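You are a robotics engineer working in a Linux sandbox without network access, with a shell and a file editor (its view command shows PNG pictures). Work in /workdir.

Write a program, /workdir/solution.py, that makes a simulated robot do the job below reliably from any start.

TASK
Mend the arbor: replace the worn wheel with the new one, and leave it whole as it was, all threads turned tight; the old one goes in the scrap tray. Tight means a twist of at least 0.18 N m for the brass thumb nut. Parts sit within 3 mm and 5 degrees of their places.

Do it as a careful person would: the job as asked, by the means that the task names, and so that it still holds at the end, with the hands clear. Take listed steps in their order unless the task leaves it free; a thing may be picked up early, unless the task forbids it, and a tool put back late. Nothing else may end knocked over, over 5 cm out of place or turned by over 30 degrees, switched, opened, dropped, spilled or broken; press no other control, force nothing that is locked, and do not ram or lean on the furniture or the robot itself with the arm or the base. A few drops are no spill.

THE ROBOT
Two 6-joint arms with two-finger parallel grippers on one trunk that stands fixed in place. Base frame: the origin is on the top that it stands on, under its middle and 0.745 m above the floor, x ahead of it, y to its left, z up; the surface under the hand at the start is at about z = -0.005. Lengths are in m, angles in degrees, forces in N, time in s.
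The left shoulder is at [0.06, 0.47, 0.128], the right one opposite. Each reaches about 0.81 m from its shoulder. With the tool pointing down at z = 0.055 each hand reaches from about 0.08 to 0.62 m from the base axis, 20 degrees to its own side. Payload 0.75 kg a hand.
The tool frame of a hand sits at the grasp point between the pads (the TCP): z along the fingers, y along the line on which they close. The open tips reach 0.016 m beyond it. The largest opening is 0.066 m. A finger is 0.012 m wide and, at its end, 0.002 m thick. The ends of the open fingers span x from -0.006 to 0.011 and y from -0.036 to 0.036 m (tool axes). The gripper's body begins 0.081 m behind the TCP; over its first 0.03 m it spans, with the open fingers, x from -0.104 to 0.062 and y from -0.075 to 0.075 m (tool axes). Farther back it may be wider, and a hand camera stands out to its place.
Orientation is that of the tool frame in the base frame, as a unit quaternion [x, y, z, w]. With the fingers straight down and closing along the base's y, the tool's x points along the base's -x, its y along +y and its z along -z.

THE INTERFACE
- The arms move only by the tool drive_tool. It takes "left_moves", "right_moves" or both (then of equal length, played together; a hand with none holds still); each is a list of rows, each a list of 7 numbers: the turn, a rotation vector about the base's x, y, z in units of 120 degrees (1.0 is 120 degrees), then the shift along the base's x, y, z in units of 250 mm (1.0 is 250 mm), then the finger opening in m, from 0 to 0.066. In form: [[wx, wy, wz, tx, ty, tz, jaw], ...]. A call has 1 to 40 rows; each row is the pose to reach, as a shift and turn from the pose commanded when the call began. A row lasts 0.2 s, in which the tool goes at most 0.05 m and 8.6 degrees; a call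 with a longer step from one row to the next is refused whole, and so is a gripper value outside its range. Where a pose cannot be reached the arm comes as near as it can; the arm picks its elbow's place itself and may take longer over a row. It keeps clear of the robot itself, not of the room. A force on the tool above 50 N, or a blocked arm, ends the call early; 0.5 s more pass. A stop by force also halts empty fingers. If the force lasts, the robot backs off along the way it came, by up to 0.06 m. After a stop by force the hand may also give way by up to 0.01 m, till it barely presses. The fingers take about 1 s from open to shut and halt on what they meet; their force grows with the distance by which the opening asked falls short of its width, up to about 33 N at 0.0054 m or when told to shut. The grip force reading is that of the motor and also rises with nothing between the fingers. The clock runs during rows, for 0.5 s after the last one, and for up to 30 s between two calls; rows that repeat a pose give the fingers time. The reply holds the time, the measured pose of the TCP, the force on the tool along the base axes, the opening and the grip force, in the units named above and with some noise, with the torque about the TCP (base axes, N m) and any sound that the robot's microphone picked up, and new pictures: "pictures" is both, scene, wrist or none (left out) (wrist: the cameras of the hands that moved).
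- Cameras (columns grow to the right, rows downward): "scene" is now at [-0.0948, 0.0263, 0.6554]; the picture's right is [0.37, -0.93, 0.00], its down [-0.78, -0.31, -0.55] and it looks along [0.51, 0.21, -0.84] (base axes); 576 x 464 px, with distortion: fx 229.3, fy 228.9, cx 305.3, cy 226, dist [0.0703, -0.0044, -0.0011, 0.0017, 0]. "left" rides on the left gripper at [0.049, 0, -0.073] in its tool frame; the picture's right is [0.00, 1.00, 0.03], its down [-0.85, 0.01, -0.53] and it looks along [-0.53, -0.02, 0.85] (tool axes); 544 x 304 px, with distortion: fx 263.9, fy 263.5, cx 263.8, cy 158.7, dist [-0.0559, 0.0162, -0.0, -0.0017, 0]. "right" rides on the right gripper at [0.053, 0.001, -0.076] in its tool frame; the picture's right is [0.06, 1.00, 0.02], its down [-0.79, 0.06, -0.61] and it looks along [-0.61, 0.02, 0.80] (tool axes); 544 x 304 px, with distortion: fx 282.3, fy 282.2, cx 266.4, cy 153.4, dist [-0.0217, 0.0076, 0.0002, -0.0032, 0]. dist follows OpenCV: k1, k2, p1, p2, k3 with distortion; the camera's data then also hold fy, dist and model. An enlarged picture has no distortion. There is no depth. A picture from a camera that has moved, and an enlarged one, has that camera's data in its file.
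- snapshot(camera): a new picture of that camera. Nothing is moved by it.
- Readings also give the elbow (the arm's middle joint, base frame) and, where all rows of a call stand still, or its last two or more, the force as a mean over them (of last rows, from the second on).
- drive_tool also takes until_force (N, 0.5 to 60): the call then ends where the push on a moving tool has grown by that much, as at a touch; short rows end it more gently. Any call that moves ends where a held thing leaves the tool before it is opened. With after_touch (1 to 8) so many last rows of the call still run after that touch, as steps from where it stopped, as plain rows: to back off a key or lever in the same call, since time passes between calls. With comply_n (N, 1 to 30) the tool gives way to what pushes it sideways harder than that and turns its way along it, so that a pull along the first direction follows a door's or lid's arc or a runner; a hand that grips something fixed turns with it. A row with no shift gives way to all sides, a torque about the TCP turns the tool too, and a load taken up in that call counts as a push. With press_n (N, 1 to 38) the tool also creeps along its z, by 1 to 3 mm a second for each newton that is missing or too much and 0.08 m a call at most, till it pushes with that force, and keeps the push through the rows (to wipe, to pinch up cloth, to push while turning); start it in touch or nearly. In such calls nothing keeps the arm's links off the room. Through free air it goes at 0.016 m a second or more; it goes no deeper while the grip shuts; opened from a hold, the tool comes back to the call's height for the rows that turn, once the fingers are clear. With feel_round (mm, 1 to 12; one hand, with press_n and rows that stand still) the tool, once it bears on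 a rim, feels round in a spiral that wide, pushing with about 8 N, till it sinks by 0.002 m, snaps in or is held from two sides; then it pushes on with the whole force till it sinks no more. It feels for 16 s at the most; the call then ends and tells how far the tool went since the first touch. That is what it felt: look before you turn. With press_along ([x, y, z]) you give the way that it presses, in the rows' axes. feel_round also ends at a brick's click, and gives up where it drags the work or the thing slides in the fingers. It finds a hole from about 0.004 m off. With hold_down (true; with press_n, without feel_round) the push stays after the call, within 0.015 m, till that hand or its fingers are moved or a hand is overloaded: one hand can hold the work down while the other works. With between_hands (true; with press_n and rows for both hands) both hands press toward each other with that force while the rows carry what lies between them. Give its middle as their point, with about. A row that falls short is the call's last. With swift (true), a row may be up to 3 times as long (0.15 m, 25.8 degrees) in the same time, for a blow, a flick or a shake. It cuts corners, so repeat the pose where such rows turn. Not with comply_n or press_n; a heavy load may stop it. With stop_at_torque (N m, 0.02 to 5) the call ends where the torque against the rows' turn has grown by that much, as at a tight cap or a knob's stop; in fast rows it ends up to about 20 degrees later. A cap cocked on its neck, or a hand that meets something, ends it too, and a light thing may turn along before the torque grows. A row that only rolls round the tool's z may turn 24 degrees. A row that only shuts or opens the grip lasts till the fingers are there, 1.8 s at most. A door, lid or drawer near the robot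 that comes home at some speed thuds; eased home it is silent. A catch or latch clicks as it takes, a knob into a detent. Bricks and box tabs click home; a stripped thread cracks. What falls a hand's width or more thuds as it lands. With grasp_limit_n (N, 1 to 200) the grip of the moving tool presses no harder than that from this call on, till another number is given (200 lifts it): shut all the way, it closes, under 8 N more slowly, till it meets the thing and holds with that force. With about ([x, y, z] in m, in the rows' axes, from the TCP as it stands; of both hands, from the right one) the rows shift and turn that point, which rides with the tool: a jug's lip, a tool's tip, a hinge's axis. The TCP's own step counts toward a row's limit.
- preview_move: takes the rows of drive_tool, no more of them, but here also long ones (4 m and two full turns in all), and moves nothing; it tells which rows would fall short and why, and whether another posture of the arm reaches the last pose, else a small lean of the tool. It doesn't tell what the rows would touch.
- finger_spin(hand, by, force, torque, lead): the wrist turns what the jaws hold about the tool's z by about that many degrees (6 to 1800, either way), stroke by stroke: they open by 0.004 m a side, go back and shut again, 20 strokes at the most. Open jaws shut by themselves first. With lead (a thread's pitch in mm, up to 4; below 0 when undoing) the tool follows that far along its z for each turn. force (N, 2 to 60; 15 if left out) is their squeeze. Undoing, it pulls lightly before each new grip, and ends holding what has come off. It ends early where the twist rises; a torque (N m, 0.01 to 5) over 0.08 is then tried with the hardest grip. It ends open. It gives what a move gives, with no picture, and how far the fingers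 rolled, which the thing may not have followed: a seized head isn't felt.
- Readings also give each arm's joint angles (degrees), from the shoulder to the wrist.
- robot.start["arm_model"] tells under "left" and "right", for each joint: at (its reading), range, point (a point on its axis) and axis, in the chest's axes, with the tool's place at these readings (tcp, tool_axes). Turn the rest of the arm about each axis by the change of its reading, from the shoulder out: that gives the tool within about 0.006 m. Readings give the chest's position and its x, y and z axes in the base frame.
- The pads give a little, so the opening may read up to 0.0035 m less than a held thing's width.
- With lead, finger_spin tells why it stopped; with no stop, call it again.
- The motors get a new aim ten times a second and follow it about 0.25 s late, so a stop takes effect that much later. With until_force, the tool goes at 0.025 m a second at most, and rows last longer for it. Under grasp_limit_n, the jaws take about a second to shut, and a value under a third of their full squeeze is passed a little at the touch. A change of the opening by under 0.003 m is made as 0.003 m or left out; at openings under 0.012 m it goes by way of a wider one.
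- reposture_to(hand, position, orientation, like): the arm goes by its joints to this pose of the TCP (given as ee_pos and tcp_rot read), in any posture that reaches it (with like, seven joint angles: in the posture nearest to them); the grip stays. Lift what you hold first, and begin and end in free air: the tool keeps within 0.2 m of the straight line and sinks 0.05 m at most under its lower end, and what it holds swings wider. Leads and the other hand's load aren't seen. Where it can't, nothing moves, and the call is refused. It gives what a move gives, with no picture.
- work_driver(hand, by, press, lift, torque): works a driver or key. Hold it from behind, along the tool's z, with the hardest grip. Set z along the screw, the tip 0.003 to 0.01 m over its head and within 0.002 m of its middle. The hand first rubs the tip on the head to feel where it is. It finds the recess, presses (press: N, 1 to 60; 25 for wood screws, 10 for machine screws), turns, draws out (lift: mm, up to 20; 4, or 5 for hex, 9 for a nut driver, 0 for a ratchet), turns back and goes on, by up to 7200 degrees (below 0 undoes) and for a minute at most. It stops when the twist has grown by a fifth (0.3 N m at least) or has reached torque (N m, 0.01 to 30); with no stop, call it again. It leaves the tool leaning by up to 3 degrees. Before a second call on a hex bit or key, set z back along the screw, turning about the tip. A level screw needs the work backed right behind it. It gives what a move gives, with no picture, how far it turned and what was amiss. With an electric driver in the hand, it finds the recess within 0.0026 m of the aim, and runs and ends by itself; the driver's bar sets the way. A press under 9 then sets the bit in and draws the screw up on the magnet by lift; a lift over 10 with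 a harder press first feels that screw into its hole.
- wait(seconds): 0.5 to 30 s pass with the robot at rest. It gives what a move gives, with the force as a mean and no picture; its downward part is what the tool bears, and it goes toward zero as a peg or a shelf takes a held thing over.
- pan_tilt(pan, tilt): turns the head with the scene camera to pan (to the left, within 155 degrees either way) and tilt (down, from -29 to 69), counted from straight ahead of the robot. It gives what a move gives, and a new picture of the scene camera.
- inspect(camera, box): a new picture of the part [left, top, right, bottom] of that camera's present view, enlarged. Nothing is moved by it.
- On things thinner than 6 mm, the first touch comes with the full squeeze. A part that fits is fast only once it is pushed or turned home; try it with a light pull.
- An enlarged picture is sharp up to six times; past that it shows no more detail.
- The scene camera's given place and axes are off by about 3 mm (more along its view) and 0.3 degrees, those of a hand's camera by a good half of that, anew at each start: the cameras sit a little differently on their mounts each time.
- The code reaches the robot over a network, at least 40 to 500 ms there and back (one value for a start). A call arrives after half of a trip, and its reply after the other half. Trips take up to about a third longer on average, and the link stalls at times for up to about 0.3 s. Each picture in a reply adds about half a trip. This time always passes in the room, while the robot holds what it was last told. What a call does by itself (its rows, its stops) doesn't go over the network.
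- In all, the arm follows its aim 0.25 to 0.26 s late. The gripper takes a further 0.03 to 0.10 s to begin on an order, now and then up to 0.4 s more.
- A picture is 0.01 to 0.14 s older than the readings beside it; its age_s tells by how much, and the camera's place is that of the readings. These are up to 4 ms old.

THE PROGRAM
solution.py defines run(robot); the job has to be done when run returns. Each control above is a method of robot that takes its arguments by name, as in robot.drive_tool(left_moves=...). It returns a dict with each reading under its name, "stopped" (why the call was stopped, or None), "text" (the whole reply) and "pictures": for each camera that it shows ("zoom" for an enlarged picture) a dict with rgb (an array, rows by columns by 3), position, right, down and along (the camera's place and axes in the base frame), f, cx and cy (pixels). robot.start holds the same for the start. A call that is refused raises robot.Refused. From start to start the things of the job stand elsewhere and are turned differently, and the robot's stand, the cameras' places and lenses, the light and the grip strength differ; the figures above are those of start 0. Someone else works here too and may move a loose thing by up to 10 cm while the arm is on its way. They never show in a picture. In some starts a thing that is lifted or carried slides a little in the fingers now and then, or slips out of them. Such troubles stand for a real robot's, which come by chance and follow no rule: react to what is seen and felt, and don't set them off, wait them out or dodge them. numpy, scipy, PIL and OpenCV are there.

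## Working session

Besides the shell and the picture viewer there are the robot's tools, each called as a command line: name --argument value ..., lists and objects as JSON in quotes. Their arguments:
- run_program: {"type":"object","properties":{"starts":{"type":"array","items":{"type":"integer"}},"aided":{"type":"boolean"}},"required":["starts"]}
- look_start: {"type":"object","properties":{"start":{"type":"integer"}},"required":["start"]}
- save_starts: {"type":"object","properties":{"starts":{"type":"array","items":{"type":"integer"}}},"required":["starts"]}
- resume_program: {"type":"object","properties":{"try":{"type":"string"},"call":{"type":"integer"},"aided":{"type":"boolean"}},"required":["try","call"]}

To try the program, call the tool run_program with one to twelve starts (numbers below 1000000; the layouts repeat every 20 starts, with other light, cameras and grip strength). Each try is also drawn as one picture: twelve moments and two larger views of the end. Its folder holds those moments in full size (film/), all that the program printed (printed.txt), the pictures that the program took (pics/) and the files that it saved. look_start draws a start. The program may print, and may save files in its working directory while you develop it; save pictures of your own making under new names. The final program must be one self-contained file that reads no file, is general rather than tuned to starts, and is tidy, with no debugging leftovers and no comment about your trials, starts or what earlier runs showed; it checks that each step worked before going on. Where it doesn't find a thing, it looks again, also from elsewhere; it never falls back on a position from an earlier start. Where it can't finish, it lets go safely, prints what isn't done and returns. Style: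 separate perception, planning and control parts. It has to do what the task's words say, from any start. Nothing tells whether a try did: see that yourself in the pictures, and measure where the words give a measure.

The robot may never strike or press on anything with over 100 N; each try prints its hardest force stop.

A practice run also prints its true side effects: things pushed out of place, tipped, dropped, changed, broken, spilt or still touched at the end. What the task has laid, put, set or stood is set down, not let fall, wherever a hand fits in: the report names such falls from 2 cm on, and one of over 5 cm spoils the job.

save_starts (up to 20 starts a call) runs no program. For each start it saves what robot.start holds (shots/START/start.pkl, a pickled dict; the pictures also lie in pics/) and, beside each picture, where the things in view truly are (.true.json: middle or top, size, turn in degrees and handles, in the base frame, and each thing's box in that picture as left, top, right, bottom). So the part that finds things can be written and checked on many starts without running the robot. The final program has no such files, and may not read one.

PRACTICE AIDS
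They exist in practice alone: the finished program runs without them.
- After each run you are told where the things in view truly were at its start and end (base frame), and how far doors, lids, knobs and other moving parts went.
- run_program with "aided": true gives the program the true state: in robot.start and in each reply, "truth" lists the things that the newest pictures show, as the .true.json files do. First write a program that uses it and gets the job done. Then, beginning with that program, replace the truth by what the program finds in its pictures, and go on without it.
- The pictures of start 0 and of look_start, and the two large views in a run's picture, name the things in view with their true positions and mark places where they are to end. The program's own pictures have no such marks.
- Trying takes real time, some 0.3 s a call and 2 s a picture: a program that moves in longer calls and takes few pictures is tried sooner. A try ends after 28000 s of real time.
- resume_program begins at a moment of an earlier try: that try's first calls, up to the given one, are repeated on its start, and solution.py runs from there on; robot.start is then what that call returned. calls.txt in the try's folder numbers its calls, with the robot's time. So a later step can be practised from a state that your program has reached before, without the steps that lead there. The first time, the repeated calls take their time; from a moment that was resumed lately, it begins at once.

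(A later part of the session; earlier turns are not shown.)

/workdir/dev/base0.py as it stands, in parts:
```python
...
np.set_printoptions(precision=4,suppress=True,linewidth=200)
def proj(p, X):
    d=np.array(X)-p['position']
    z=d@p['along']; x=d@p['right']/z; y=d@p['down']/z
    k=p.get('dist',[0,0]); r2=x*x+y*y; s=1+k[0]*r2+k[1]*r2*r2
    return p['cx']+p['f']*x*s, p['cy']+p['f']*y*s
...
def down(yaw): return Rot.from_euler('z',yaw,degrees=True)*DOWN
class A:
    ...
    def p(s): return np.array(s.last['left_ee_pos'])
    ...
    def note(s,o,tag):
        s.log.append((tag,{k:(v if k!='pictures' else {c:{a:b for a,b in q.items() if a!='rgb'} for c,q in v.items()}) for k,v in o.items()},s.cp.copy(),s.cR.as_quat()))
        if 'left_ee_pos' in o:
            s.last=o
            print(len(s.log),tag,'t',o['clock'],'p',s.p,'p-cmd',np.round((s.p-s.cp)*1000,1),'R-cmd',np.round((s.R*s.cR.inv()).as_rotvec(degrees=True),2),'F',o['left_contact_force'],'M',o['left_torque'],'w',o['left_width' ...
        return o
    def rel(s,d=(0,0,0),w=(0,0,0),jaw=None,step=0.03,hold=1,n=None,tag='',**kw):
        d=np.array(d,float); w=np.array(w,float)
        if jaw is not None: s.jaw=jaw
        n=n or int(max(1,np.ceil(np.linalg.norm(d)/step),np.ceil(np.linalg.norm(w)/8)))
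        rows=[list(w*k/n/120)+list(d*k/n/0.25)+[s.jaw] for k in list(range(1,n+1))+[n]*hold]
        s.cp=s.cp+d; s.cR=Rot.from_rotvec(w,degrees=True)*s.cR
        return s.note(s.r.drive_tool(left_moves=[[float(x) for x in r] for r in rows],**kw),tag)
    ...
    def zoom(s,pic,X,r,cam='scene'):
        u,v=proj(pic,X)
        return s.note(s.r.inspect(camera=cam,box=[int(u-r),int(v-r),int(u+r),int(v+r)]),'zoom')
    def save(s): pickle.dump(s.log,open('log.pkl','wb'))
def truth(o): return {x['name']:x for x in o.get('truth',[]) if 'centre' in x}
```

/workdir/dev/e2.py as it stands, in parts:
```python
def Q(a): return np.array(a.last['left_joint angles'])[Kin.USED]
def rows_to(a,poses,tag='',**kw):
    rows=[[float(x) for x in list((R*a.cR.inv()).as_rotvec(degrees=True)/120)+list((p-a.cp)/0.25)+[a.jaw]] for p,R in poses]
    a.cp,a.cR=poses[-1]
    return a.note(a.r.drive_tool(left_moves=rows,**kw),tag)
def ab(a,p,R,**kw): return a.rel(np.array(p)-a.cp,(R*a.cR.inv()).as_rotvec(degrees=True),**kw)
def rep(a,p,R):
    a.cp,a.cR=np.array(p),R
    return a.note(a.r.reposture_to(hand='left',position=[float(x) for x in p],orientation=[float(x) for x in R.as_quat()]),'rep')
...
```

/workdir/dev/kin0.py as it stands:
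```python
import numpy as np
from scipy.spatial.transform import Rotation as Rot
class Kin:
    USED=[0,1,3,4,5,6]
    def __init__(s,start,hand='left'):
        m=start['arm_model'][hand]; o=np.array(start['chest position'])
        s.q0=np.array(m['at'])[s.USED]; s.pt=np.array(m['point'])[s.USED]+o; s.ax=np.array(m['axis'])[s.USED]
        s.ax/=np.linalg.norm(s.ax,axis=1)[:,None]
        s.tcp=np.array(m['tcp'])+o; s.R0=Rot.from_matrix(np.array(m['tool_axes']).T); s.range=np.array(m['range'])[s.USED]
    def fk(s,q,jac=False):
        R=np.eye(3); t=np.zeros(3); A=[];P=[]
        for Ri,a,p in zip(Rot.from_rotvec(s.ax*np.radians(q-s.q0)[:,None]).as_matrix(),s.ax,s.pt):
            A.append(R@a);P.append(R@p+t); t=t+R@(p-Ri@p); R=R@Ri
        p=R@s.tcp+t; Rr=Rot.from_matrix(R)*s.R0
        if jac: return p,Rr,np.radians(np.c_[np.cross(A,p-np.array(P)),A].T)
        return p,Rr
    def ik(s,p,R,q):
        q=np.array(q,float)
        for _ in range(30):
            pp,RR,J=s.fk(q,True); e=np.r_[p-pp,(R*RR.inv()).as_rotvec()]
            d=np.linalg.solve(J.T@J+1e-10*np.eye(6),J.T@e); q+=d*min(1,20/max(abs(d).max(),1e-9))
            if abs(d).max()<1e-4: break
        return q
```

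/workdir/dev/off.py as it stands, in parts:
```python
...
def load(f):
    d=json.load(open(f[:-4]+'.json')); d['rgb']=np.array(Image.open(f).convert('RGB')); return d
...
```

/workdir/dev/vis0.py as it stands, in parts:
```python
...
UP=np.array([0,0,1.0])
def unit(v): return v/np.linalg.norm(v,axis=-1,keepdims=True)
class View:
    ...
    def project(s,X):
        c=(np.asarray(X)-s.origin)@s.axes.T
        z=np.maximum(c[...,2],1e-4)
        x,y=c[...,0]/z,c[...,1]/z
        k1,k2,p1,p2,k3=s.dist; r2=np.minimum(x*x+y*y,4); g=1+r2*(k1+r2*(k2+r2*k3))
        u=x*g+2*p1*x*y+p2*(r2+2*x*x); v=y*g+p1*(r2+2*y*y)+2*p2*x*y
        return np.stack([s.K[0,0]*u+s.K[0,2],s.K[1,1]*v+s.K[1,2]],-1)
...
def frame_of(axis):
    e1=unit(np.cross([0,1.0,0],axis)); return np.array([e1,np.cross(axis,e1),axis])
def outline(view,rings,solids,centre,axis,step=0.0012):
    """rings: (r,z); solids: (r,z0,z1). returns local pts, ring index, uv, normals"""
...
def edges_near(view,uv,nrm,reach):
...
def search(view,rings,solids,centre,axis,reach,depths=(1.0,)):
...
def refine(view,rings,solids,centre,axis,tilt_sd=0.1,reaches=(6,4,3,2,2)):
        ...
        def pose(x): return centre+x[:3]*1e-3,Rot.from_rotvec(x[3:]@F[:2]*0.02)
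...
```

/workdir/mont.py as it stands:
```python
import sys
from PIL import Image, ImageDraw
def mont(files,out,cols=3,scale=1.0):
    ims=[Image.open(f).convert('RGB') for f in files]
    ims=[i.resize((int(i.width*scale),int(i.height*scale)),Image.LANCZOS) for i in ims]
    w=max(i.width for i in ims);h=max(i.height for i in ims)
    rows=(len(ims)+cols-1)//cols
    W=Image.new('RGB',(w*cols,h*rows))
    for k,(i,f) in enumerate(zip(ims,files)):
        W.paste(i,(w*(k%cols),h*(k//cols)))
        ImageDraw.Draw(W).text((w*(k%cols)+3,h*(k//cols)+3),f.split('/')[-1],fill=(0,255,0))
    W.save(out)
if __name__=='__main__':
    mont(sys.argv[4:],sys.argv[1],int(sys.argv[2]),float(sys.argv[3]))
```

View /workdir/pics/a.png

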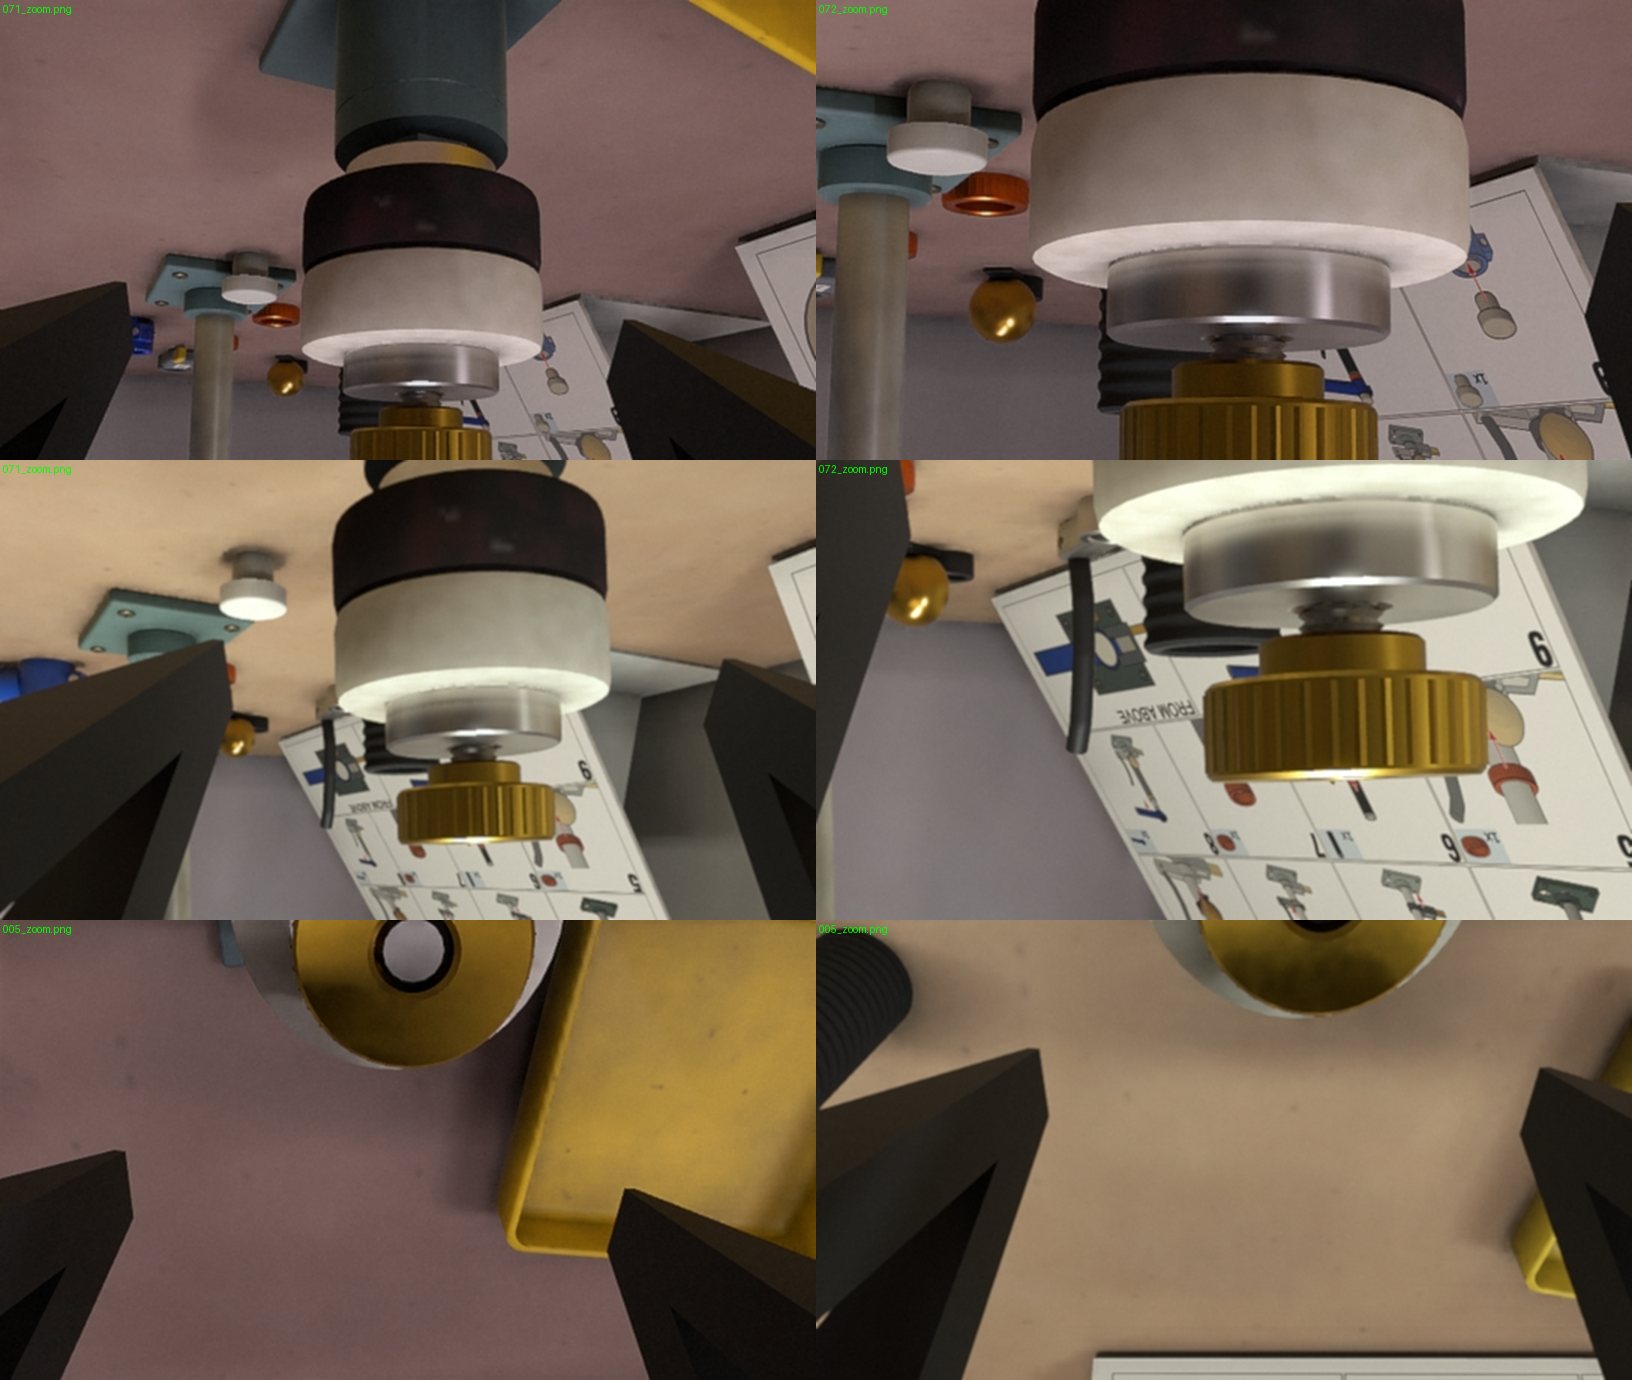

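```bash
cd /workdir && python3 - <<'EOF'
s=open('dev/base0.py').read()
s=s.replace("def proj(p, X):","_LOG=open('log.txt','w')\nimport builtins\ndef print(*a): builtins.print(*a,file=_LOG,flush=True)\ndef proj(p, X):",1)
open('dev/base0.py','w').write(s)
e=open('dev/e2.py').read()
open('dev/util0.py','w').write(e[:e.index('def run')]+'''
def wz(a,X,size):
    st=a.r.start; p=st['pictures']['left']; M=(a.R*Rot.from_quat(st['left_tcp_rot']).inv())
    q=dict(p,position=a.p+M.apply(p['position']-st['left_ee_pos']),right=M.apply(p['right']),down=M.apply(p['down']),along=M.apply(p['along']))
    u,v=proj(q,X); h=min(304,size*p['f']/np.linalg.norm(X-q['position'])); w=h*544/304
    l=np.clip(u-w/2,0,544-w); t=np.clip(v-h/2,0,304-h)
    return a.note(a.r.inspect(camera='left',box=[int(l),int(t),int(l+w),int(t+h)]),'wz')
''')
EOF
cat > dev/e3.py <<'EOF'
def run(robot):
    a=A(robot); T=truth(robot.start); sc=robot.start['pictures']['scene']; K=Kin(robot.start)
    c=np.array(T['brass thumb nut']['centre']); m=c-[0,0,0.03]; w=np.array(T['new wheel']['centre'])
    a.zoom(sc,m,40); a.zoom(sc,w,40)
    o=rep(a,c+[-0.05,0,0.15],down(0))
    P=c+[-0.045,0,0.065]
    ab(a,P,down(0))
    q0=K.ik(P,down(0),Q(a))
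    rng=np.random.default_rng(0)
    for i in range(10):
        sg=rng.choice([-1,1],6)
        rows_to(a,[K.fk(q0+sg*k) for k in (0.7,1.5,1.5,1,0.5,0,0)]); wz(a,m,0.10)
    for yaw in (-120,-60,-30,30,60,90,0):
        R=down(yaw)
        ab(a,c+R.apply([0.045,0,-0.065]),R); wz(a,m,0.10)
    for x,h in ((0,0.05),(0.02,0.05),(0.08,0.05),(0.05,0.1),(0.1,0.1),(0.1,0.16)):
        ab(a,c+[-x,0,h],down(0)); wz(a,m,0.11)
    ab(a,w+[0,0,0.2],down(0))
    for yaw in (0,40):
        R=down(yaw)
        for x,h in ((0.045,0.075),(0.0,0.06)):
            ab(a,w+R.apply([x,0,-h]),R); wz(a,w,0.09)
    a.save()
EOF
cat dev/base0.py dev/kin0.py dev/util0.py dev/e3.py > solution.py
```

```text
(no output)
```

run_program --starts '[1,5,2]' --aided true

```text
start 1: the program ran to its end; ended at 62 s after 59 calls; force stops 0; side effects: none; picture: runs/006_start1/film.png
truly, at the start (base frame, m): new wheel middle [0.115, 0.278, 0.007], turned 16.0 degrees; felt wheel middle [0.244, 0.149, 0.08], turned -86.0 degrees; clamping flange middle [0.244, 0.149, 0.093], turned -86.0 degrees; brass thumb nut middle [0.244, 0.149, 0.109], turned -90.0 degrees; worn wheel middle [0.244, 0.149, 0.063], turned -86.0 degrees; scrap tray top [0.305, 0.254, 0.002], turned 86.0 degrees; gear shifter middle [0.32, -0.414, 0.006], turned -89.0 degrees; brass bell middle [0.427, -0.399, 0.019], turned -143.0 degrees; blue bar end middle [0.235, -0.329, 0.011], turned -110.0 degrees; lock ring middle [0.328, -0.315, 0.004], turned -45.0 degrees; scrap tray middle [0.305, 0.254, 0.011], turned -94.0 degrees; arbor leaflet middle [0.545, 0.285, 0.128], turned -84.0 degrees; brake lever middle [0.409, -0.199, 0.053], turned -52.0 degrees; lock ring middle [0.333, -0.188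, 0.004], turned -97.0 degrees; handlebar leaflet middle [0.594, -0.245, 0.128], turned -86.0 degrees
truly, at the end (base frame, m): new wheel middle [0.115, 0.278, 0.007], turned 16.0 degrees; felt wheel middle [0.244, 0.149, 0.08], turned -86.0 degrees; clamping flange middle [0.244, 0.149, 0.093], turned -86.0 degrees; brass thumb nut middle [0.244, 0.149, 0.109], turned -90.0 degrees; worn wheel middle [0.244, 0.149, 0.063], turned -86.0 degrees; scrap tray top [0.305, 0.254, 0.002], turned 86.0 degrees; scrap tray middle [0.305, 0.254, 0.011], turned -94.0 degrees; gear shifter middle [0.32, -0.414, 0.006], turned -89.0 degrees; brass bell middle [0.427, -0.399, 0.019], turned -143.0 degrees; rubber grip middle [0.313, -0.002, 0.048], turned -74.0 degrees; blue bar end middle [0.235, -0.329, 0.011], turned -110.0 degrees; lock ring middle [0.328, -0.315, 0.004], turned -45.0 degrees; end plug middle [0.278, -0.079, 0.011], turned 86.0 degrees; knurled nut middle [-0.01, 0.665, 0.007], turned 136.0 degrees; brake lever middle [0.409, -0.199, 0.053], turned -52.0 degrees; arbor leaflet middle [0.545, 0.285, 0.128], turned -84.0 degrees

start 5: the program ran to its end; ended at 58 s after 59 calls; force stops 0; side effects: none; picture: runs/006_start5/film.png
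truly, at the start (base frame, m): new wheel middle [0.193, 0.278, 0.003], turned 90.0 degrees; felt wheel middle [0.274, 0.131, 0.084], turned -95.0 degrees; clamping flange middle [0.274, 0.131, 0.098], turned -95.0 degrees; brass thumb nut middle [0.274, 0.131, 0.115], turned -53.0 degrees; worn wheel middle [0.274, 0.131, 0.064], turned -95.0 degrees; scrap tray top [0.398, 0.282, -0.003], turned 76.0 degrees; brass bell middle [0.373, -0.407, 0.014], turned -130.0 degrees; gear shifter middle [0.253, -0.394, 0.0], turned -154.0 degrees; arbor shaft middle [0.274, 0.131, 0.061], turned -95.0 degrees; lock ring middle [0.319, -0.304, -0.001], turned -143.0 degrees; brake lever middle [0.419, -0.29, 0.047], turned -87.0 degrees; handlebar leaflet middle [0.556, -0.315, 0.127], turned -95.0 degrees; scrap tray middle [0.398, 0.282, 0.007], turned -104.0 degrees; blue bar end middle [0.165, -0.295, 0.005], turned -152.0 degrees; lock ring middle [0.305, -0.242, -0.001], turned -52.0 degrees; arbor leaflet middle [0.593, 0.256, 0.127], turned -91.0 degrees
truly, at the end (base frame, m): new wheel middle [0.193, 0.278, 0.003], turned 90.0 degrees; felt wheel middle [0.274, 0.131, 0.084], turned -95.0 degrees; clamping flange middle [0.274, 0.131, 0.098], turned -95.0 degrees; brass thumb nut middle [0.274, 0.131, 0.115], turned -53.0 degrees; worn wheel middle [0.274, 0.131, 0.064], turned -95.0 degrees; scrap tray top [0.398, 0.282, -0.003], turned 76.0 degrees; arbor shaft middle [0.274, 0.131, 0.061], turned -95.0 degrees; scrap tray middle [0.398, 0.282, 0.007], turned -104.0 degrees; rubber grip middle [0.325, -0.002, 0.042], turned -68.0 degrees; brass bell middle [0.373, -0.407, 0.014], turned -130.0 degrees; gear shifter middle [0.253, -0.394, 0.0], turned -154.0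 degrees; end plug middle [0.279, -0.051, 0.005], turned 116.0 degrees; lock ring middle [0.319, -0.304, -0.001], turned -143.0 degrees; brake lever middle [0.419, -0.29, 0.047], turned -87.0 degrees; vee block middle [0.274, 0.641, 0.011], turned -90.0 degrees; spacer pillar middle [0.2, 0.652, 0.02], turned -97.0 degrees

start 2: the program ran to its end; ended at 61 s after 59 calls; force stops 0; side effects: none; picture: runs/006_start2/film.png
truly, at the start (base frame, m): new wheel middle [0.108, 0.207, 0.006], turned 134.0 degrees; felt wheel middle [0.291, 0.053, 0.081], turned -95.0 degrees; clamping flange middle [0.291, 0.053, 0.095], turned -95.0 degrees; brass thumb nut middle [0.291, 0.053, 0.11], turned 86.0 degrees; worn wheel middle [0.291, 0.053, 0.063], turned -95.0 degrees; scrap tray top [0.362, 0.238, 0.0], turned -140.0 degrees; arbor shaft middle [0.291, 0.053, 0.06], turned -95.0 degrees; brass bell middle [0.357, -0.531, 0.015], turned -96.0 degrees; gear shifter middle [0.29, -0.503, 0.003], turned -96.0 degrees; scrap tray middle [0.362, 0.238, 0.009], turned 40.0 degrees; lock ring middle [0.337, -0.439, 0.001], turned -41.0 degrees; brake lever middle [0.412, -0.413, 0.045], turned -86.0 degrees; blue bar end middle [0.229, -0.413, 0.007], turned -130.0 degrees; lock ring middle [0.275, -0.31, 0.001], turned -90.0 degrees; handlebar leaflet middle [0.572, -0.393, 0.138], turned -95.0 degrees; arbor leaflet middle [0.597, 0.244, 0.138], turned -100.0 degrees
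truly, at the end (base frame, m): new wheel middle [0.108, 0.207, 0.006], turned 134.0 degrees; felt wheel middle [0.291, 0.053, 0.081], turned -95.0 degrees; clamping flange middle [0.291, 0.053, 0.095], turned -95.0 degrees; brass thumb nut middle [0.291, 0.053, 0.11], turned 86.0 degrees; worn wheel middle [0.291, 0.053, 0.063], turned -95.0 degrees; scrap tray top [0.362, 0.238, 0.0], turned -140.0 degrees; arbor shaft middle [0.291, 0.053, 0.06], turned -95.0 degrees; scrap tray middle [0.362, 0.238, 0.009], turned 40.0 degrees; brass bell middle [0.357, -0.531, 0.015], turned -96.0 degrees; gear shifter middle [0.29, -0.503, 0.003], turned -96.0 degrees; lock ring middle [0.337, -0.439, 0.001], turned -41.0 degrees; brake lever middle [0.412, -0.413, 0.045], turned -86.0 degrees; blue bar end middle [0.229, -0.413, 0.007], turned -130.0 degrees; lock ring middle [0.275, -0.31, 0.001], turned -90.0 degrees; handlebar leaflet middle [0.572, -0.393, 0.138], turned -95.0 degrees; end plug middle [0.296, -0.098, 0.007], turned 120.0 degrees
```

```bash
cd /workdir
f(){ ls runs/006_start$1/pics/*zoom.png | sed -n "$2"; }; python3 mont.py pics/a.png 3 1 $(f 1 '3p;22p;26p') $(f 5 '3p;20p;27p') $(f 2 '3p;17p;25p')
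```

```text
(no output)
```

View /workdir/pics/a.png

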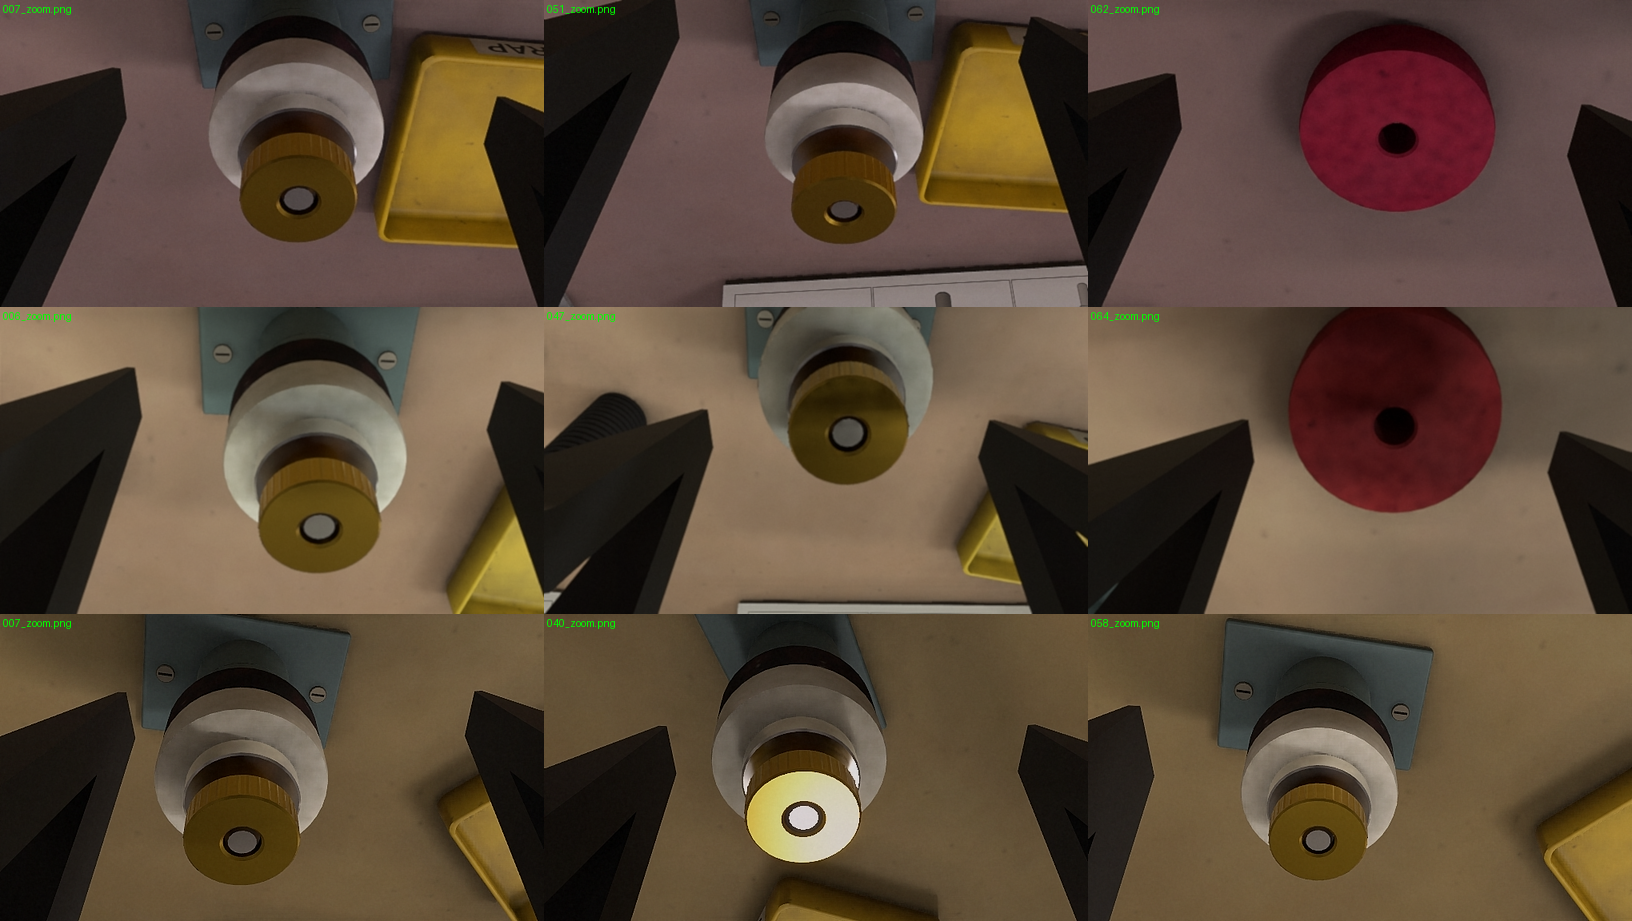

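```bash
cd /workdir/dev && cat > t2.py <<'EOF'
from vis0 import *; from off import *; from kin0 import *
import sys
out={}
for S,s,c0,gap in ((1,0.966,[0.244,0.149,0.0887],0.003),(5,1.072,[0.274,0.131,0.0932],0.0035),(2,1.0,[0.291,0.053,0.090],0.003)):
    c0=np.array(c0); files=sorted(glob.glob(f'../runs/006_start{S}/pics/*zoom.png'))[2:25]
    top=0.025*s+gap
    rings=np.array([(0.028*s,0),(0.028*s,-0.018*s),(0.0278*s,-0.0355*s),(0.0158*s,top-0.0005),(0.016*s,top-0.0105*s),(0.004*s,0.028*s)])
    sol=[(0.028*s,-0.036*s,0),(0.018*s,0,0.009*s),(0.0163*s,top-0.011*s,top-0.001)]
    V=[View(load(f)) for f in files]; poses=[]
    for v in V:
        best=max((search(v,rings,sol,c0,unit(UP+[tx,0.02,0]),0.03,(0.94,0.97,1,1.03))+(tx,) for tx in (0,0.06)),key=lambda t:t[0])
        f=refine(v,rings,sol,best[1],unit(UP+[best[2],0.02,0]),1,(8,6,4,3,2)); poses.append([f['centre'],f['axis']])
    for it in range(6):
        Js=[];offs=[];ws=[]
        for k,(v,(c,ax)) in enumerate(zip(V,poses)):
            P,I,uv,n=outline(v,rings,sol,c,ax); off,wt=edges_near(v,uv,n,3 if it<3 else 2); F=frame_of(ax); X=c+P@F
            def d(dX): return ((v.project(X+dX*1e-5)-uv)*n).sum(1)/1e-2
            J=np.zeros((len(P),len(V)*5+2*len(rings)))
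            for j in range(3): J[:,5*k+j]=d(np.eye(3)[j])
            for j in range(2): J[:,5*k+3+j]=d(np.cross(F[j],P@F)*20)
            dr=d(unit(P*[1,1,0])@F); dz=d(ax)
            for j in range(1,len(rings)): J[I==j,5*len(V)+2*j]=dr[I==j]; J[I==j,5*len(V)+2*j+1]=dz[I==j]
            Js.append(J);offs.append(off);ws.append(wt)
        J=np.vstack(Js);off=np.concatenate(offs);wt=np.concatenate(ws); x=np.zeros(J.shape[1])
        for _ in range(4):
            w=wt/(1+((J@x-off)/0.6)**2); x=np.linalg.solve(J.T@(J*w[:,None])+1e-3*np.eye(len(x)),J.T@(w*off))
        for k,p in enumerate(poses):
            F=frame_of(p[1]); p[0]=p[0]+x[5*k:5*k+3]*1e-3; p[1]=Rot.from_rotvec(x[5*k+3:5*k+5]@F[:2]*0.02).apply(p[1])
        rings=rings+x[5*len(V):].reshape(-1,2)*1e-3
    print(S,np.round(rings/s*1000,2).tolist())
    L=[o for t,o,_,_ in pickle.load(open(f'../runs/006_start{S}/log.pkl','rb'))]
    rd=[L[i-1] for i in range(3,len(L)) if 'zoom' in L[i].get('pictures',{})]
    out[S]=(c0,poses,rd[:23],[(v.origin,v.axes) for v in V])
    np.set_printoptions(precision=2)
    for (c,ax),o in zip(poses,rd):
        if S!=5: print((c-c0)*1000,np.degrees(ax[:2]),np.array(o['left_joint angles'])[Kin.USED])
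pickle.dump(out,open('t2.pkl','wb'))
EOF
time python3 t2.py
```

```text
1 [[28.0, 0.0], [28.27, -16.11], [28.21, -33.79], [16.23, 28.95], [16.23, 18.89], [4.17, 28.25]]
[-11.     6.92  -0.53] [4.79 0.96] [ 66.9   0.1 102.9  -0.1  79.2  66.2]
[-11.9    6.55  -0.53] [4.8  0.97] [ 66.3  -0.5 101.6   0.3  79.5  66.8]
[-10.86   6.56  -0.25] [4.81 1.01] [ 66.7   0.3 102.6   0.3  79.3  66.8]
[-11.37   6.84  -0.45] [4.82 0.96] [ 66.8   0.4 101.3   0.3  79.9  66. ]
[-11.03   6.56  -0.44] [4.83 1.  ] [ 66.4   0.3 102.7  -0.1  79.4  67.1]
[-11.96   6.76  -0.99] [4.8  0.94] [ 67.1  -0.7 101.9   0.2  79.3  66.9]
[-11.77   6.31  -0.41] [4.78 0.99] [ 66.2  -0.5 101.7   0.1  79.5  66.1]
[-11.99   6.44  -0.5 ] [4.79 0.98] [ 66.4  -0.8 101.7   0.2  79.4  67. ]
[-11.24   6.6   -0.08] [4.8  1.05] [ 66.4   0.4 102.4  -0.3  79.7  66.8]
[-11.34   6.81  -0.58] [4.83 0.97] [ 66.9   0.3 101.6   0.1  79.7  66.6]
[-8.3  -0.62  5.39] [4.46 1.46] [ 54.2  -0.1 102.2  -0.1  79.4 -65.6]
[-9.03  2.98  1.83] [4.73 1.19] [ 60.2  -4.6 107.1  -0.1  78.7  -0.1]
[-10.26   5.03   0.09] [4.81 1.03] [ 63.5  -4.1 106.5   0.2  78.9  33.5]
[-12.74   6.4   -0.38] [4.69 1.11] [66.9  3.5 97.3  0.  80.5 96.7]
[-13.31   5.52   0.7 ] [4.52 1.13] [ 65.8   7.5  92.4   0.1  81.4 125. ]
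[-13.36   4.16   2.24] [4.34 1.26] [ 63.5  10.6  88.4   0.   82.4 153. ]
[-11.36   6.65   0.01] [4.79 1.  ] [ 66.1   0.5 101.6   0.1  79.3  66.7]
[-9.82  4.7   2.71] [4.68 1.39] [ 60.1   4.1 100.1   0.1  77.3  60.3]
[-9.72  5.26  1.72] [4.61 1.25] [ 62.6   3.1 101.6   0.1  76.7  62.6]
[-9.95  8.94 -2.78] [4.87 0.62] [ 71.4  -1.8 107.1   0.1  76.   71.5]
[-14.18   6.75  -1.5 ] [4.85 0.87] [67.6 -1.8 98.2  0.1 85.6 67.8]
[-14.63   9.69  -4.94] [4.97 0.33] [75.4 -4.1 99.7  0.1 85.6 75.4]
[-19.62   9.09  -6.  ] [4.93 0.25] [75.5 -4.2 88.5  0.1 97.4 75.6]
5 [[28.0, 0.0], [28.27, -16.2], [20.4, -50.18], [16.2, 29.19], [16.27, 19.12], [4.23, 28.38]]
2 [[28.0, 0.0], [28.29, -15.85], [28.37, -33.54], [16.28, 28.35], [16.24, 18.27], [4.09, 28.29]]
[  3.41 -10.2   -4.94] [-2.3   0.21] [66.4 21.2 74.7 -0.2 86.7 65.9]
[ 4.33 -9.75 -5.15] [-2.51  0.14] [65.6 19.9 73.6  0.  87.1 66.1]
[  3.65 -10.04  -5.03] [-2.36  0.23] [66.2 21.4 73.8  0.1 87.5 66.1]
[ 3.96 -9.94 -5.02] [-2.4   0.19] [66.2 21.3 73.4 -0.1 87.1 65.6]
[ 3.27 -9.79 -5.06] [-2.36  0.19] [65.6 21.5 74.5  0.  86.8 66.1]
[ 4.51 -9.92 -5.19] [-2.52  0.15] [66.  20.3 73.   0.2 87.2 66. ]
[ 4.5  -9.63 -5.  ] [-2.52  0.13] [65.7 20.1 73.5 -0.3 86.8 65.7]
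[ 4.57 -9.52 -5.05] [-2.52  0.15] [65.6 20.1 73.5  0.1 86.9 66.1]
[ 3.48 -9.6  -5.13] [-2.36  0.19] [65.6 21.6 74.1  0.  87.1 66.4]
[  4.04 -10.05  -4.77] [-2.42  0.21] [66.1 21.6 73.2  0.3 87.2 66.1]
[-2.47 -8.68 -8.3 ] [-2.62 -0.22] [ 56.5  20.7  74.5  -0.3  86.7 -63.4]
[  0.92 -11.19  -6.  ] [-2.57 -0.06] [61.  16.  81.2 -0.1 84.6  0.9]
[  2.95 -11.21  -5.33] [-2.54  0.03] [63.7 16.4 79.9  0.  85.1 33.5]
[ 4.18 -7.61 -5.45] [-2.46  0.25] [66.2 25.  66.8  0.1 89.4 96.2]
[ 3.52 -5.56 -6.3 ] [-2.4   0.32] [ 65.7  30.6  57.6  -0.1  93.4 125. ]
[ 1.74 -3.45 -7.39] [-2.5   0.27] [ 63.8  34.5  50.9  -0.1  95.7 153.2]
[ 4.04 -9.62 -5.  ] [-2.42  0.21] [65.8 21.8 72.9  0.1 87.3 66.2]
[ 1.82 -5.07 -6.24] [-0.29 -0.12] [61.2 24.5 70.5  0.1 86.7 61.3]
[ 1.7  -6.71 -5.43] [-0.09  0.23] [63.  24.  72.2  0.1 85.9 62.7]
[  2.97 -14.18  -3.32] [-2.18  0.37] [70.  19.2 79.7  0.1 83.1 69.7]
[  5.55 -10.38  -5.24] [-2.48  0.19] [66.7 19.6 68.8  0.1 93.1 66.7]
[  5.23 -15.85  -2.69] [-2.19  0.48] [72.4 16.9 73.2  0.2 91.9 72.2]
[  7.67 -15.45  -3.54] [-2.25  0.47] [ 72.4  17.6  59.4   0.2 104.5  72.4]
real	0m8.193s
user	0m9.014s
sys	0m0.372s
```

```bash
cd /workdir/dev && cat > t3.py <<'EOF'
from vis0 import *; from off import *; from kin0 import *
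np.set_printoptions(precision=2)
D=pickle.load(open('t2.pkl','rb'))
W={1:[0.115,0.278,0.0157],5:[0.193,0.278,0.0125],2:[0.108,0.207,0.015]}
for S,s in ((1,0.966),(5,1.072),(2,1.0)):
    c0,poses,rd,cams=D[S]; st=pickle.load(open(f'../shots/{S}/start.pkl','rb')); K=Kin(st)
    L=[o for t,o,_,_ in pickle.load(open(f'../runs/006_start{S}/log.pkl','rb'))]
    rd=[L[i-1] for i in range(3,len(L)) if 'zoom' in L[i].get('pictures',{})]
    files=sorted(glob.glob(f'../runs/006_start{S}/pics/*zoom.png'))[25:]
    poses=[[cam[0]+(c-cam[0])/1.01,ax] for (c,ax),cam in zip(poses,cams)]
    lm=[0]*23
    rings=np.array([(0.0278*s,-0.0005),(0.028*s,-0.0172*s),(0.0056*s,-0.0005)]); sol=[(0.028*s,-0.018*s,-0.001)]
    for f in files:
        v=View(load(f)); sc,c=search(v,rings,sol,np.array(W[S]),poses[0][1],0.03,(0.94,0.97,1,1.03,1.06))
        ft=refine(v,rings,sol,c,poses[0][1],1); poses.append([ft['centre'],ft['axis']]); cams.append((v.origin,v.axes)); lm.append(1)
        print('   wheel',(ft['centre']-W[S])*1000,np.degrees(ft['axis'][:2]),round(ft['support'],2))
    M=Rot.concatenate([Rot.from_quat(o['left_tcp_rot']).inv()*Rot.from_matrix(ax.T) for o,(_,ax) in zip(rd,cams)]).mean()
    Rs=[Rot.from_matrix(ax.T)*M.inv() for _,ax in cams]
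    m=np.mean([R.inv().apply(o_-o['left_ee_pos']) for R,o,(o_,_) in zip(Rs,rd,cams)],0)
    ps=[o_-R.apply(m) for R,(o_,_) in zip(Rs,cams)]
    qs=[K.ik(p,R,np.array(o['left_joint angles'])[K.USED]) for p,R,o in zip(ps,Rs,rd)]
    ct=[R.inv().apply(c-p) for (c,_),p,R in zip(poses,ps,Rs)]; at=[R.inv().apply(a) for (_,a),R in zip(poses,Rs)]
    for name,use,idx in (('offs',[1]*6+[0]*8,range(27)),('offs+cam',[1]*9+[0]*5,range(27)),('offs+cam+shift',[1]*12+[0]*2,range(27)),('+sag',[1]*14,range(27)),('arbor only',[1]*12+[0]*2,range(23))):
        use=np.array(use)
        def res(x,idx=idx):
            y=x*use; r=[]
            for i in idx:
                q=qs[i]+y[:6]; q[1]+=y[12]*np.sin(np.radians(q[1])); q[2]+=y[13]*np.sin(np.radians(q[1]+q[2]))
                p,R=K.fk(q); r.append(np.r_[(p+y[9:12]*1e-3+R.apply(ct[i]+y[6:9]*1e-3)-(c0,W[S])[lm[i]])*1000,np.degrees(R.apply(at[i])[:2])*2])
            return np.r_[np.ravel(r),x*0.05]
        o=least_squares(res,np.zeros(14),loss='cauchy',f_scale=0.5); r=res(o.x,range(27))[:-14].reshape(-1,5)/[1,1,1,2,2]
        print(S,name,o.x,'\n      med',np.median(abs(r[:23]),0),'p85',np.percentile(abs(r[:23]),85,axis=0),'wheel',r[23])
EOF
time python3 t3.py
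```

```text
   wheel [-11.44   9.56   1.04] [ 3.83 -0.47] 0.84
   wheel [-9.88  4.32  4.09] [4.02 0.51] 0.83
   wheel [-12.46   7.85   1.76] [ 3.78 -0.46] 0.88
   wheel [-10.3    3.63   3.83] [3.86 0.15] 0.84
1 offs [ 2.15  0.73  0.04 -4.84 -1.83 -0.24  0.    0.    0.    0.    0.    0.    0.    0.  ] 
      med [0.19 0.23 0.21 0.09 0.06] p85 [0.56 0.84 0.5  0.14 0.16] wheel [ 1.78 -0.13  1.43 -0.45  0.25]
1 offs+cam [ 2.21  0.49  0.12 -4.83 -1.61  0.83 -0.86 -1.82  1.08  0.    0.    0.    0.    0.  ] 
      med [0.12 0.12 0.21 0.07 0.07] p85 [0.18 0.42 0.37 0.13 0.16] wheel [ 2.26 -0.34  0.85 -0.44  0.26]
1 offs+cam+shift [ 1.32  0.    1.5  -4.85 -2.46  1.06 -0.72 -1.71 -7.34 -2.75 -6.17 -4.4   0.    0.  ] 
      med [0.13 0.12 0.14 0.07 0.05] p85 [0.46 0.24 0.5  0.14 0.16] wheel [ 1.42 -0.35  0.14 -0.42  0.23]
1 +sag [ 1.4   0.56  1.43 -4.83 -2.02  1.25 -0.84 -2.   -3.28 -4.02 -2.88 -2.   -0.36 -0.96] 
      med [0.15 0.09 0.12 0.07 0.06] p85 [0.21 0.21 0.51 0.15 0.18] wheel [ 0.43 -0.32  0.26 -0.41 -0.  ]
1 arbor only [ 2.18  0.26  0.77 -4.86 -2.    1.08 -0.75 -1.84 -1.46  0.79 -1.85 -0.57  0.    0.  ] 
      med [0.12 0.08 0.14 0.06 0.05] p85 [0.26 0.23 0.41 0.12 0.16] wheel [ 2.78  0.36  0.58 -0.44  0.25]
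   wheel [ 1.98 13.55 -5.91] [ 0.78 -1.63] 0.71
   wheel [ 1.35  9.4  -4.96] [ 1.13 -1.32] 0.75
   wheel [-1.78 13.01 -5.33] [ 0.88 -1.76] 0.78
   wheel [-1.4   9.51 -4.93] [ 1.27 -1.43] 0.81
5 offs [ 1.03 -0.53 -0.31 -0.27 -1.03 -4.35  0.    0.    0.    0.    0.    0.    0.    0.  ] 
      med [0.1  0.17 0.1  0.06 0.04] p85 [1.33 0.84 0.2  0.13 0.07] wheel [ 3.88  0.38 -1.89 -0.34 -0.07]
5 offs+cam [ 0.72 -0.74  0.17 -0.27 -1.3  -3.96  1.04 -2.78 -1.09  0.    0.    0.    0.    0.  ] 
      med [0.1  0.12 0.1  0.06 0.04] p85 [0.24 0.22 0.38 0.13 0.07] wheel [ 2.85  0.47 -2.18 -0.33 -0.07]
5 offs+cam+shift [-0.09 -0.02 -0.1  -0.29 -1.74 -3.57  0.75 -3.12 -2.22 -6.52 -0.06  2.21  0.    0.  ] 
      med [0.07 0.1  0.09 0.05 0.04] p85 [0.18 0.15 0.31 0.13 0.08] wheel [ 0.37 -0.03 -0.21 -0.33 -0.08]
5 +sag [-0.08 -0.05 -0.21 -0.29 -1.8  -3.58  0.75 -3.1  -2.49 -6.42 -0.26  2.19 -0.05  0.2 ] 
      med [0.07 0.1  0.08 0.05 0.04] p85 [0.17 0.15 0.27 0.13 0.08] wheel [ 0.39 -0.03 -0.23 -0.34 -0.08]
5 arbor only [ 0.72 -0.32  0.12 -0.31 -1.67 -3.73  0.77 -2.98 -1.58 -1.16  1.73  1.95  0.    0.  ] 
      med [0.08 0.07 0.09 0.03 0.04] p85 [0.17 0.15 0.17 0.15 0.08] wheel [ 2.55  1.02 -0.99 -0.36 -0.07]
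   wheel [  1.77 -14.    -3.86] [-2.21  1.27] 0.93
   wheel [ 2.06 -7.72 -4.74] [-1.84  1.33] 0.85
   wheel [  1.75 -11.18  -4.2 ] [-1.83  1.16] 0.85
   wheel [-0.69 -6.67 -4.8 ] [-1.76  1.04] 0.9
2 offs [-1.37 -0.73  0.13  2.16  1.76  0.8   0.    0.    0.    0.    0.    0.    0.    0.  ] 
      med [0.28 0.36 0.14 0.08 0.05] p85 [1.3  2.88 0.28 0.19 0.1 ] wheel [-0.53 -3.99 -2.57 -0.35  0.09]
2 offs+cam [ -1.55  -0.5    1.76   2.36  -0.27   4.88   2.54  -2.47 -10.34   0.     0.     0.     0.     0.  ] 
      med [0.13 0.09 0.12 0.03 0.05] p85 [0.38 0.21 0.26 0.17 0.1 ] wheel [-1.53 -0.4  -0.63 -0.32  0.07]
2 offs+cam+shift [-0.8  -0.35  0.84  2.36  0.52  4.84  2.82 -2.37 -4.52  5.73  3.66  2.24  0.    0.  ] 
      med [0.11 0.04 0.09 0.02 0.06] p85 [0.22 0.14 0.26 0.18 0.11] wheel [ 0.21 -0.03 -0.77 -0.3   0.06]
2 +sag [-0.78 -0.26  0.67  2.36  0.5   4.86  2.81 -2.39 -4.64  5.77  3.95  2.36 -0.1   0.14] 
      med [0.11 0.04 0.1  0.03 0.06] p85 [0.23 0.14 0.26 0.18 0.11] wheel [ 0.19 -0.01 -0.79 -0.3   0.03]
2 arbor only [-1.41 -0.67  1.01  2.36  0.65  4.66  2.83 -2.21 -3.33  1.93  0.02  1.71  0.    0.  ] 
      med [0.07 0.07 0.08 0.03 0.03] p85 [0.15 0.13 0.26 0.18 0.1 ] wheel [-0.92 -1.93 -1.79 -0.29  0.08]
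real	0m11.792s
user	0m11.892s
sys	0m0.068s
```

```bash
cd /workdir
cat > dev/e4.py <<'EOF'
def run(robot):
    a=A(robot); T=truth(robot.start); K=Kin(robot.start)
    c=np.array(T['brass thumb nut']['centre'])
    P=c+[0,0,0.07]
    o=rep(a,P+[0,0,0.08],down(0)); ab(a,P,down(0))
    q0=K.ik(P,down(0),Q(a))
    def at(k,n=2):
        rows_to(a,[K.fk(q0+k*np.array([1,1,-1,1,1,1.]))]*n); print('   Q %.2f'%k,np.round(Q(a)-q0,2),np.round((a.p-P)*1000,1))
    at(-2)
    for k in np.arange(0,0.8,0.05): at(k)
    for i in range(4): at(0.75)
    at(0.75,20)
    for k in np.arange(0.7,-0.9,-0.1): at(k)
    for i in range(5): at(-2); at(0)
    for j in (0.066,0.036,0.0):
        a.rel(jaw=j,hold=6); a.note(robot.inspect(camera='left',box=[122,30,422,198]),'z')
    a.save()
EOF
cat dev/base0.py dev/kin0.py dev/util0.py dev/e4.py > solution.py
```

```text
(no output)
```

run_program --starts '[2]' --aided true

```text
start 2: the program ran to its end; ended at 63 s after 56 calls; force stops 0; side effects: none; picture: runs/007_start2/film.png
truly, at the start (base frame, m): new wheel middle [0.108, 0.207, 0.006], turned 134.0 degrees; felt wheel middle [0.291, 0.053, 0.081], turned -95.0 degrees; clamping flange middle [0.291, 0.053, 0.095], turned -95.0 degrees; brass thumb nut middle [0.291, 0.053, 0.11], turned 86.0 degrees; worn wheel middle [0.291, 0.053, 0.063], turned -95.0 degrees; scrap tray top [0.362, 0.238, 0.0], turned -140.0 degrees; arbor shaft middle [0.291, 0.053, 0.06], turned -95.0 degrees; brass bell middle [0.357, -0.531, 0.015], turned -96.0 degrees; gear shifter middle [0.29, -0.503, 0.003], turned -96.0 degrees; scrap tray middle [0.362, 0.238, 0.009], turned 40.0 degrees; lock ring middle [0.337, -0.439, 0.001], turned -41.0 degrees; brake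 lever middle [0.412, -0.413, 0.045], turned -86.0 degrees; blue bar end middle [0.229, -0.413, 0.007], turned -130.0 degrees; lock ring middle [0.275, -0.31, 0.001], turned -90.0 degrees; handlebar leaflet middle [0.572, -0.393, 0.138], turned -95.0 degrees; arbor leaflet middle [0.597, 0.244, 0.138], turned -100.0 degrees
truly, at the end (base frame, m): new wheel middle [0.108, 0.207, 0.006], turned 134.0 degrees; felt wheel middle [0.291, 0.053, 0.081], turned -95.0 degrees; clamping flange middle [0.291, 0.053, 0.095], turned -95.0 degrees; brass thumb nut middle [0.291, 0.053, 0.11], turned 86.0 degrees; worn wheel middle [0.291, 0.053, 0.063], turned -95.0 degrees; scrap tray top [0.362, 0.238, 0.0], turned -140.0 degrees; arbor shaft middle [0.291, 0.053, 0.06], turned -95.0 degrees; rubber grip middle [0.393, -0.094, 0.041], turned -50.0 degrees; end plug middle [0.296, -0.098, 0.007], turned 120.0 degrees; scrap tray middle [0.362, 0.238, 0.009], turned 40.0 degrees; brass bell middle [0.357, -0.531, 0.015], turned -96.0 degrees; gear shifter middle [0.29, -0.503, 0.003], turned -96.0 degrees; lock ring middle [0.337, -0.439, 0.001], turned -41.0 degrees; brake lever middle [0.412, -0.413, 0.045], turned -86.0 degrees; blue bar end middle [0.229, -0.413, 0.007], turned -130.0 degrees; arbor leaflet middle [0.597, 0.244, 0.138], turned -100.0 degrees
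```

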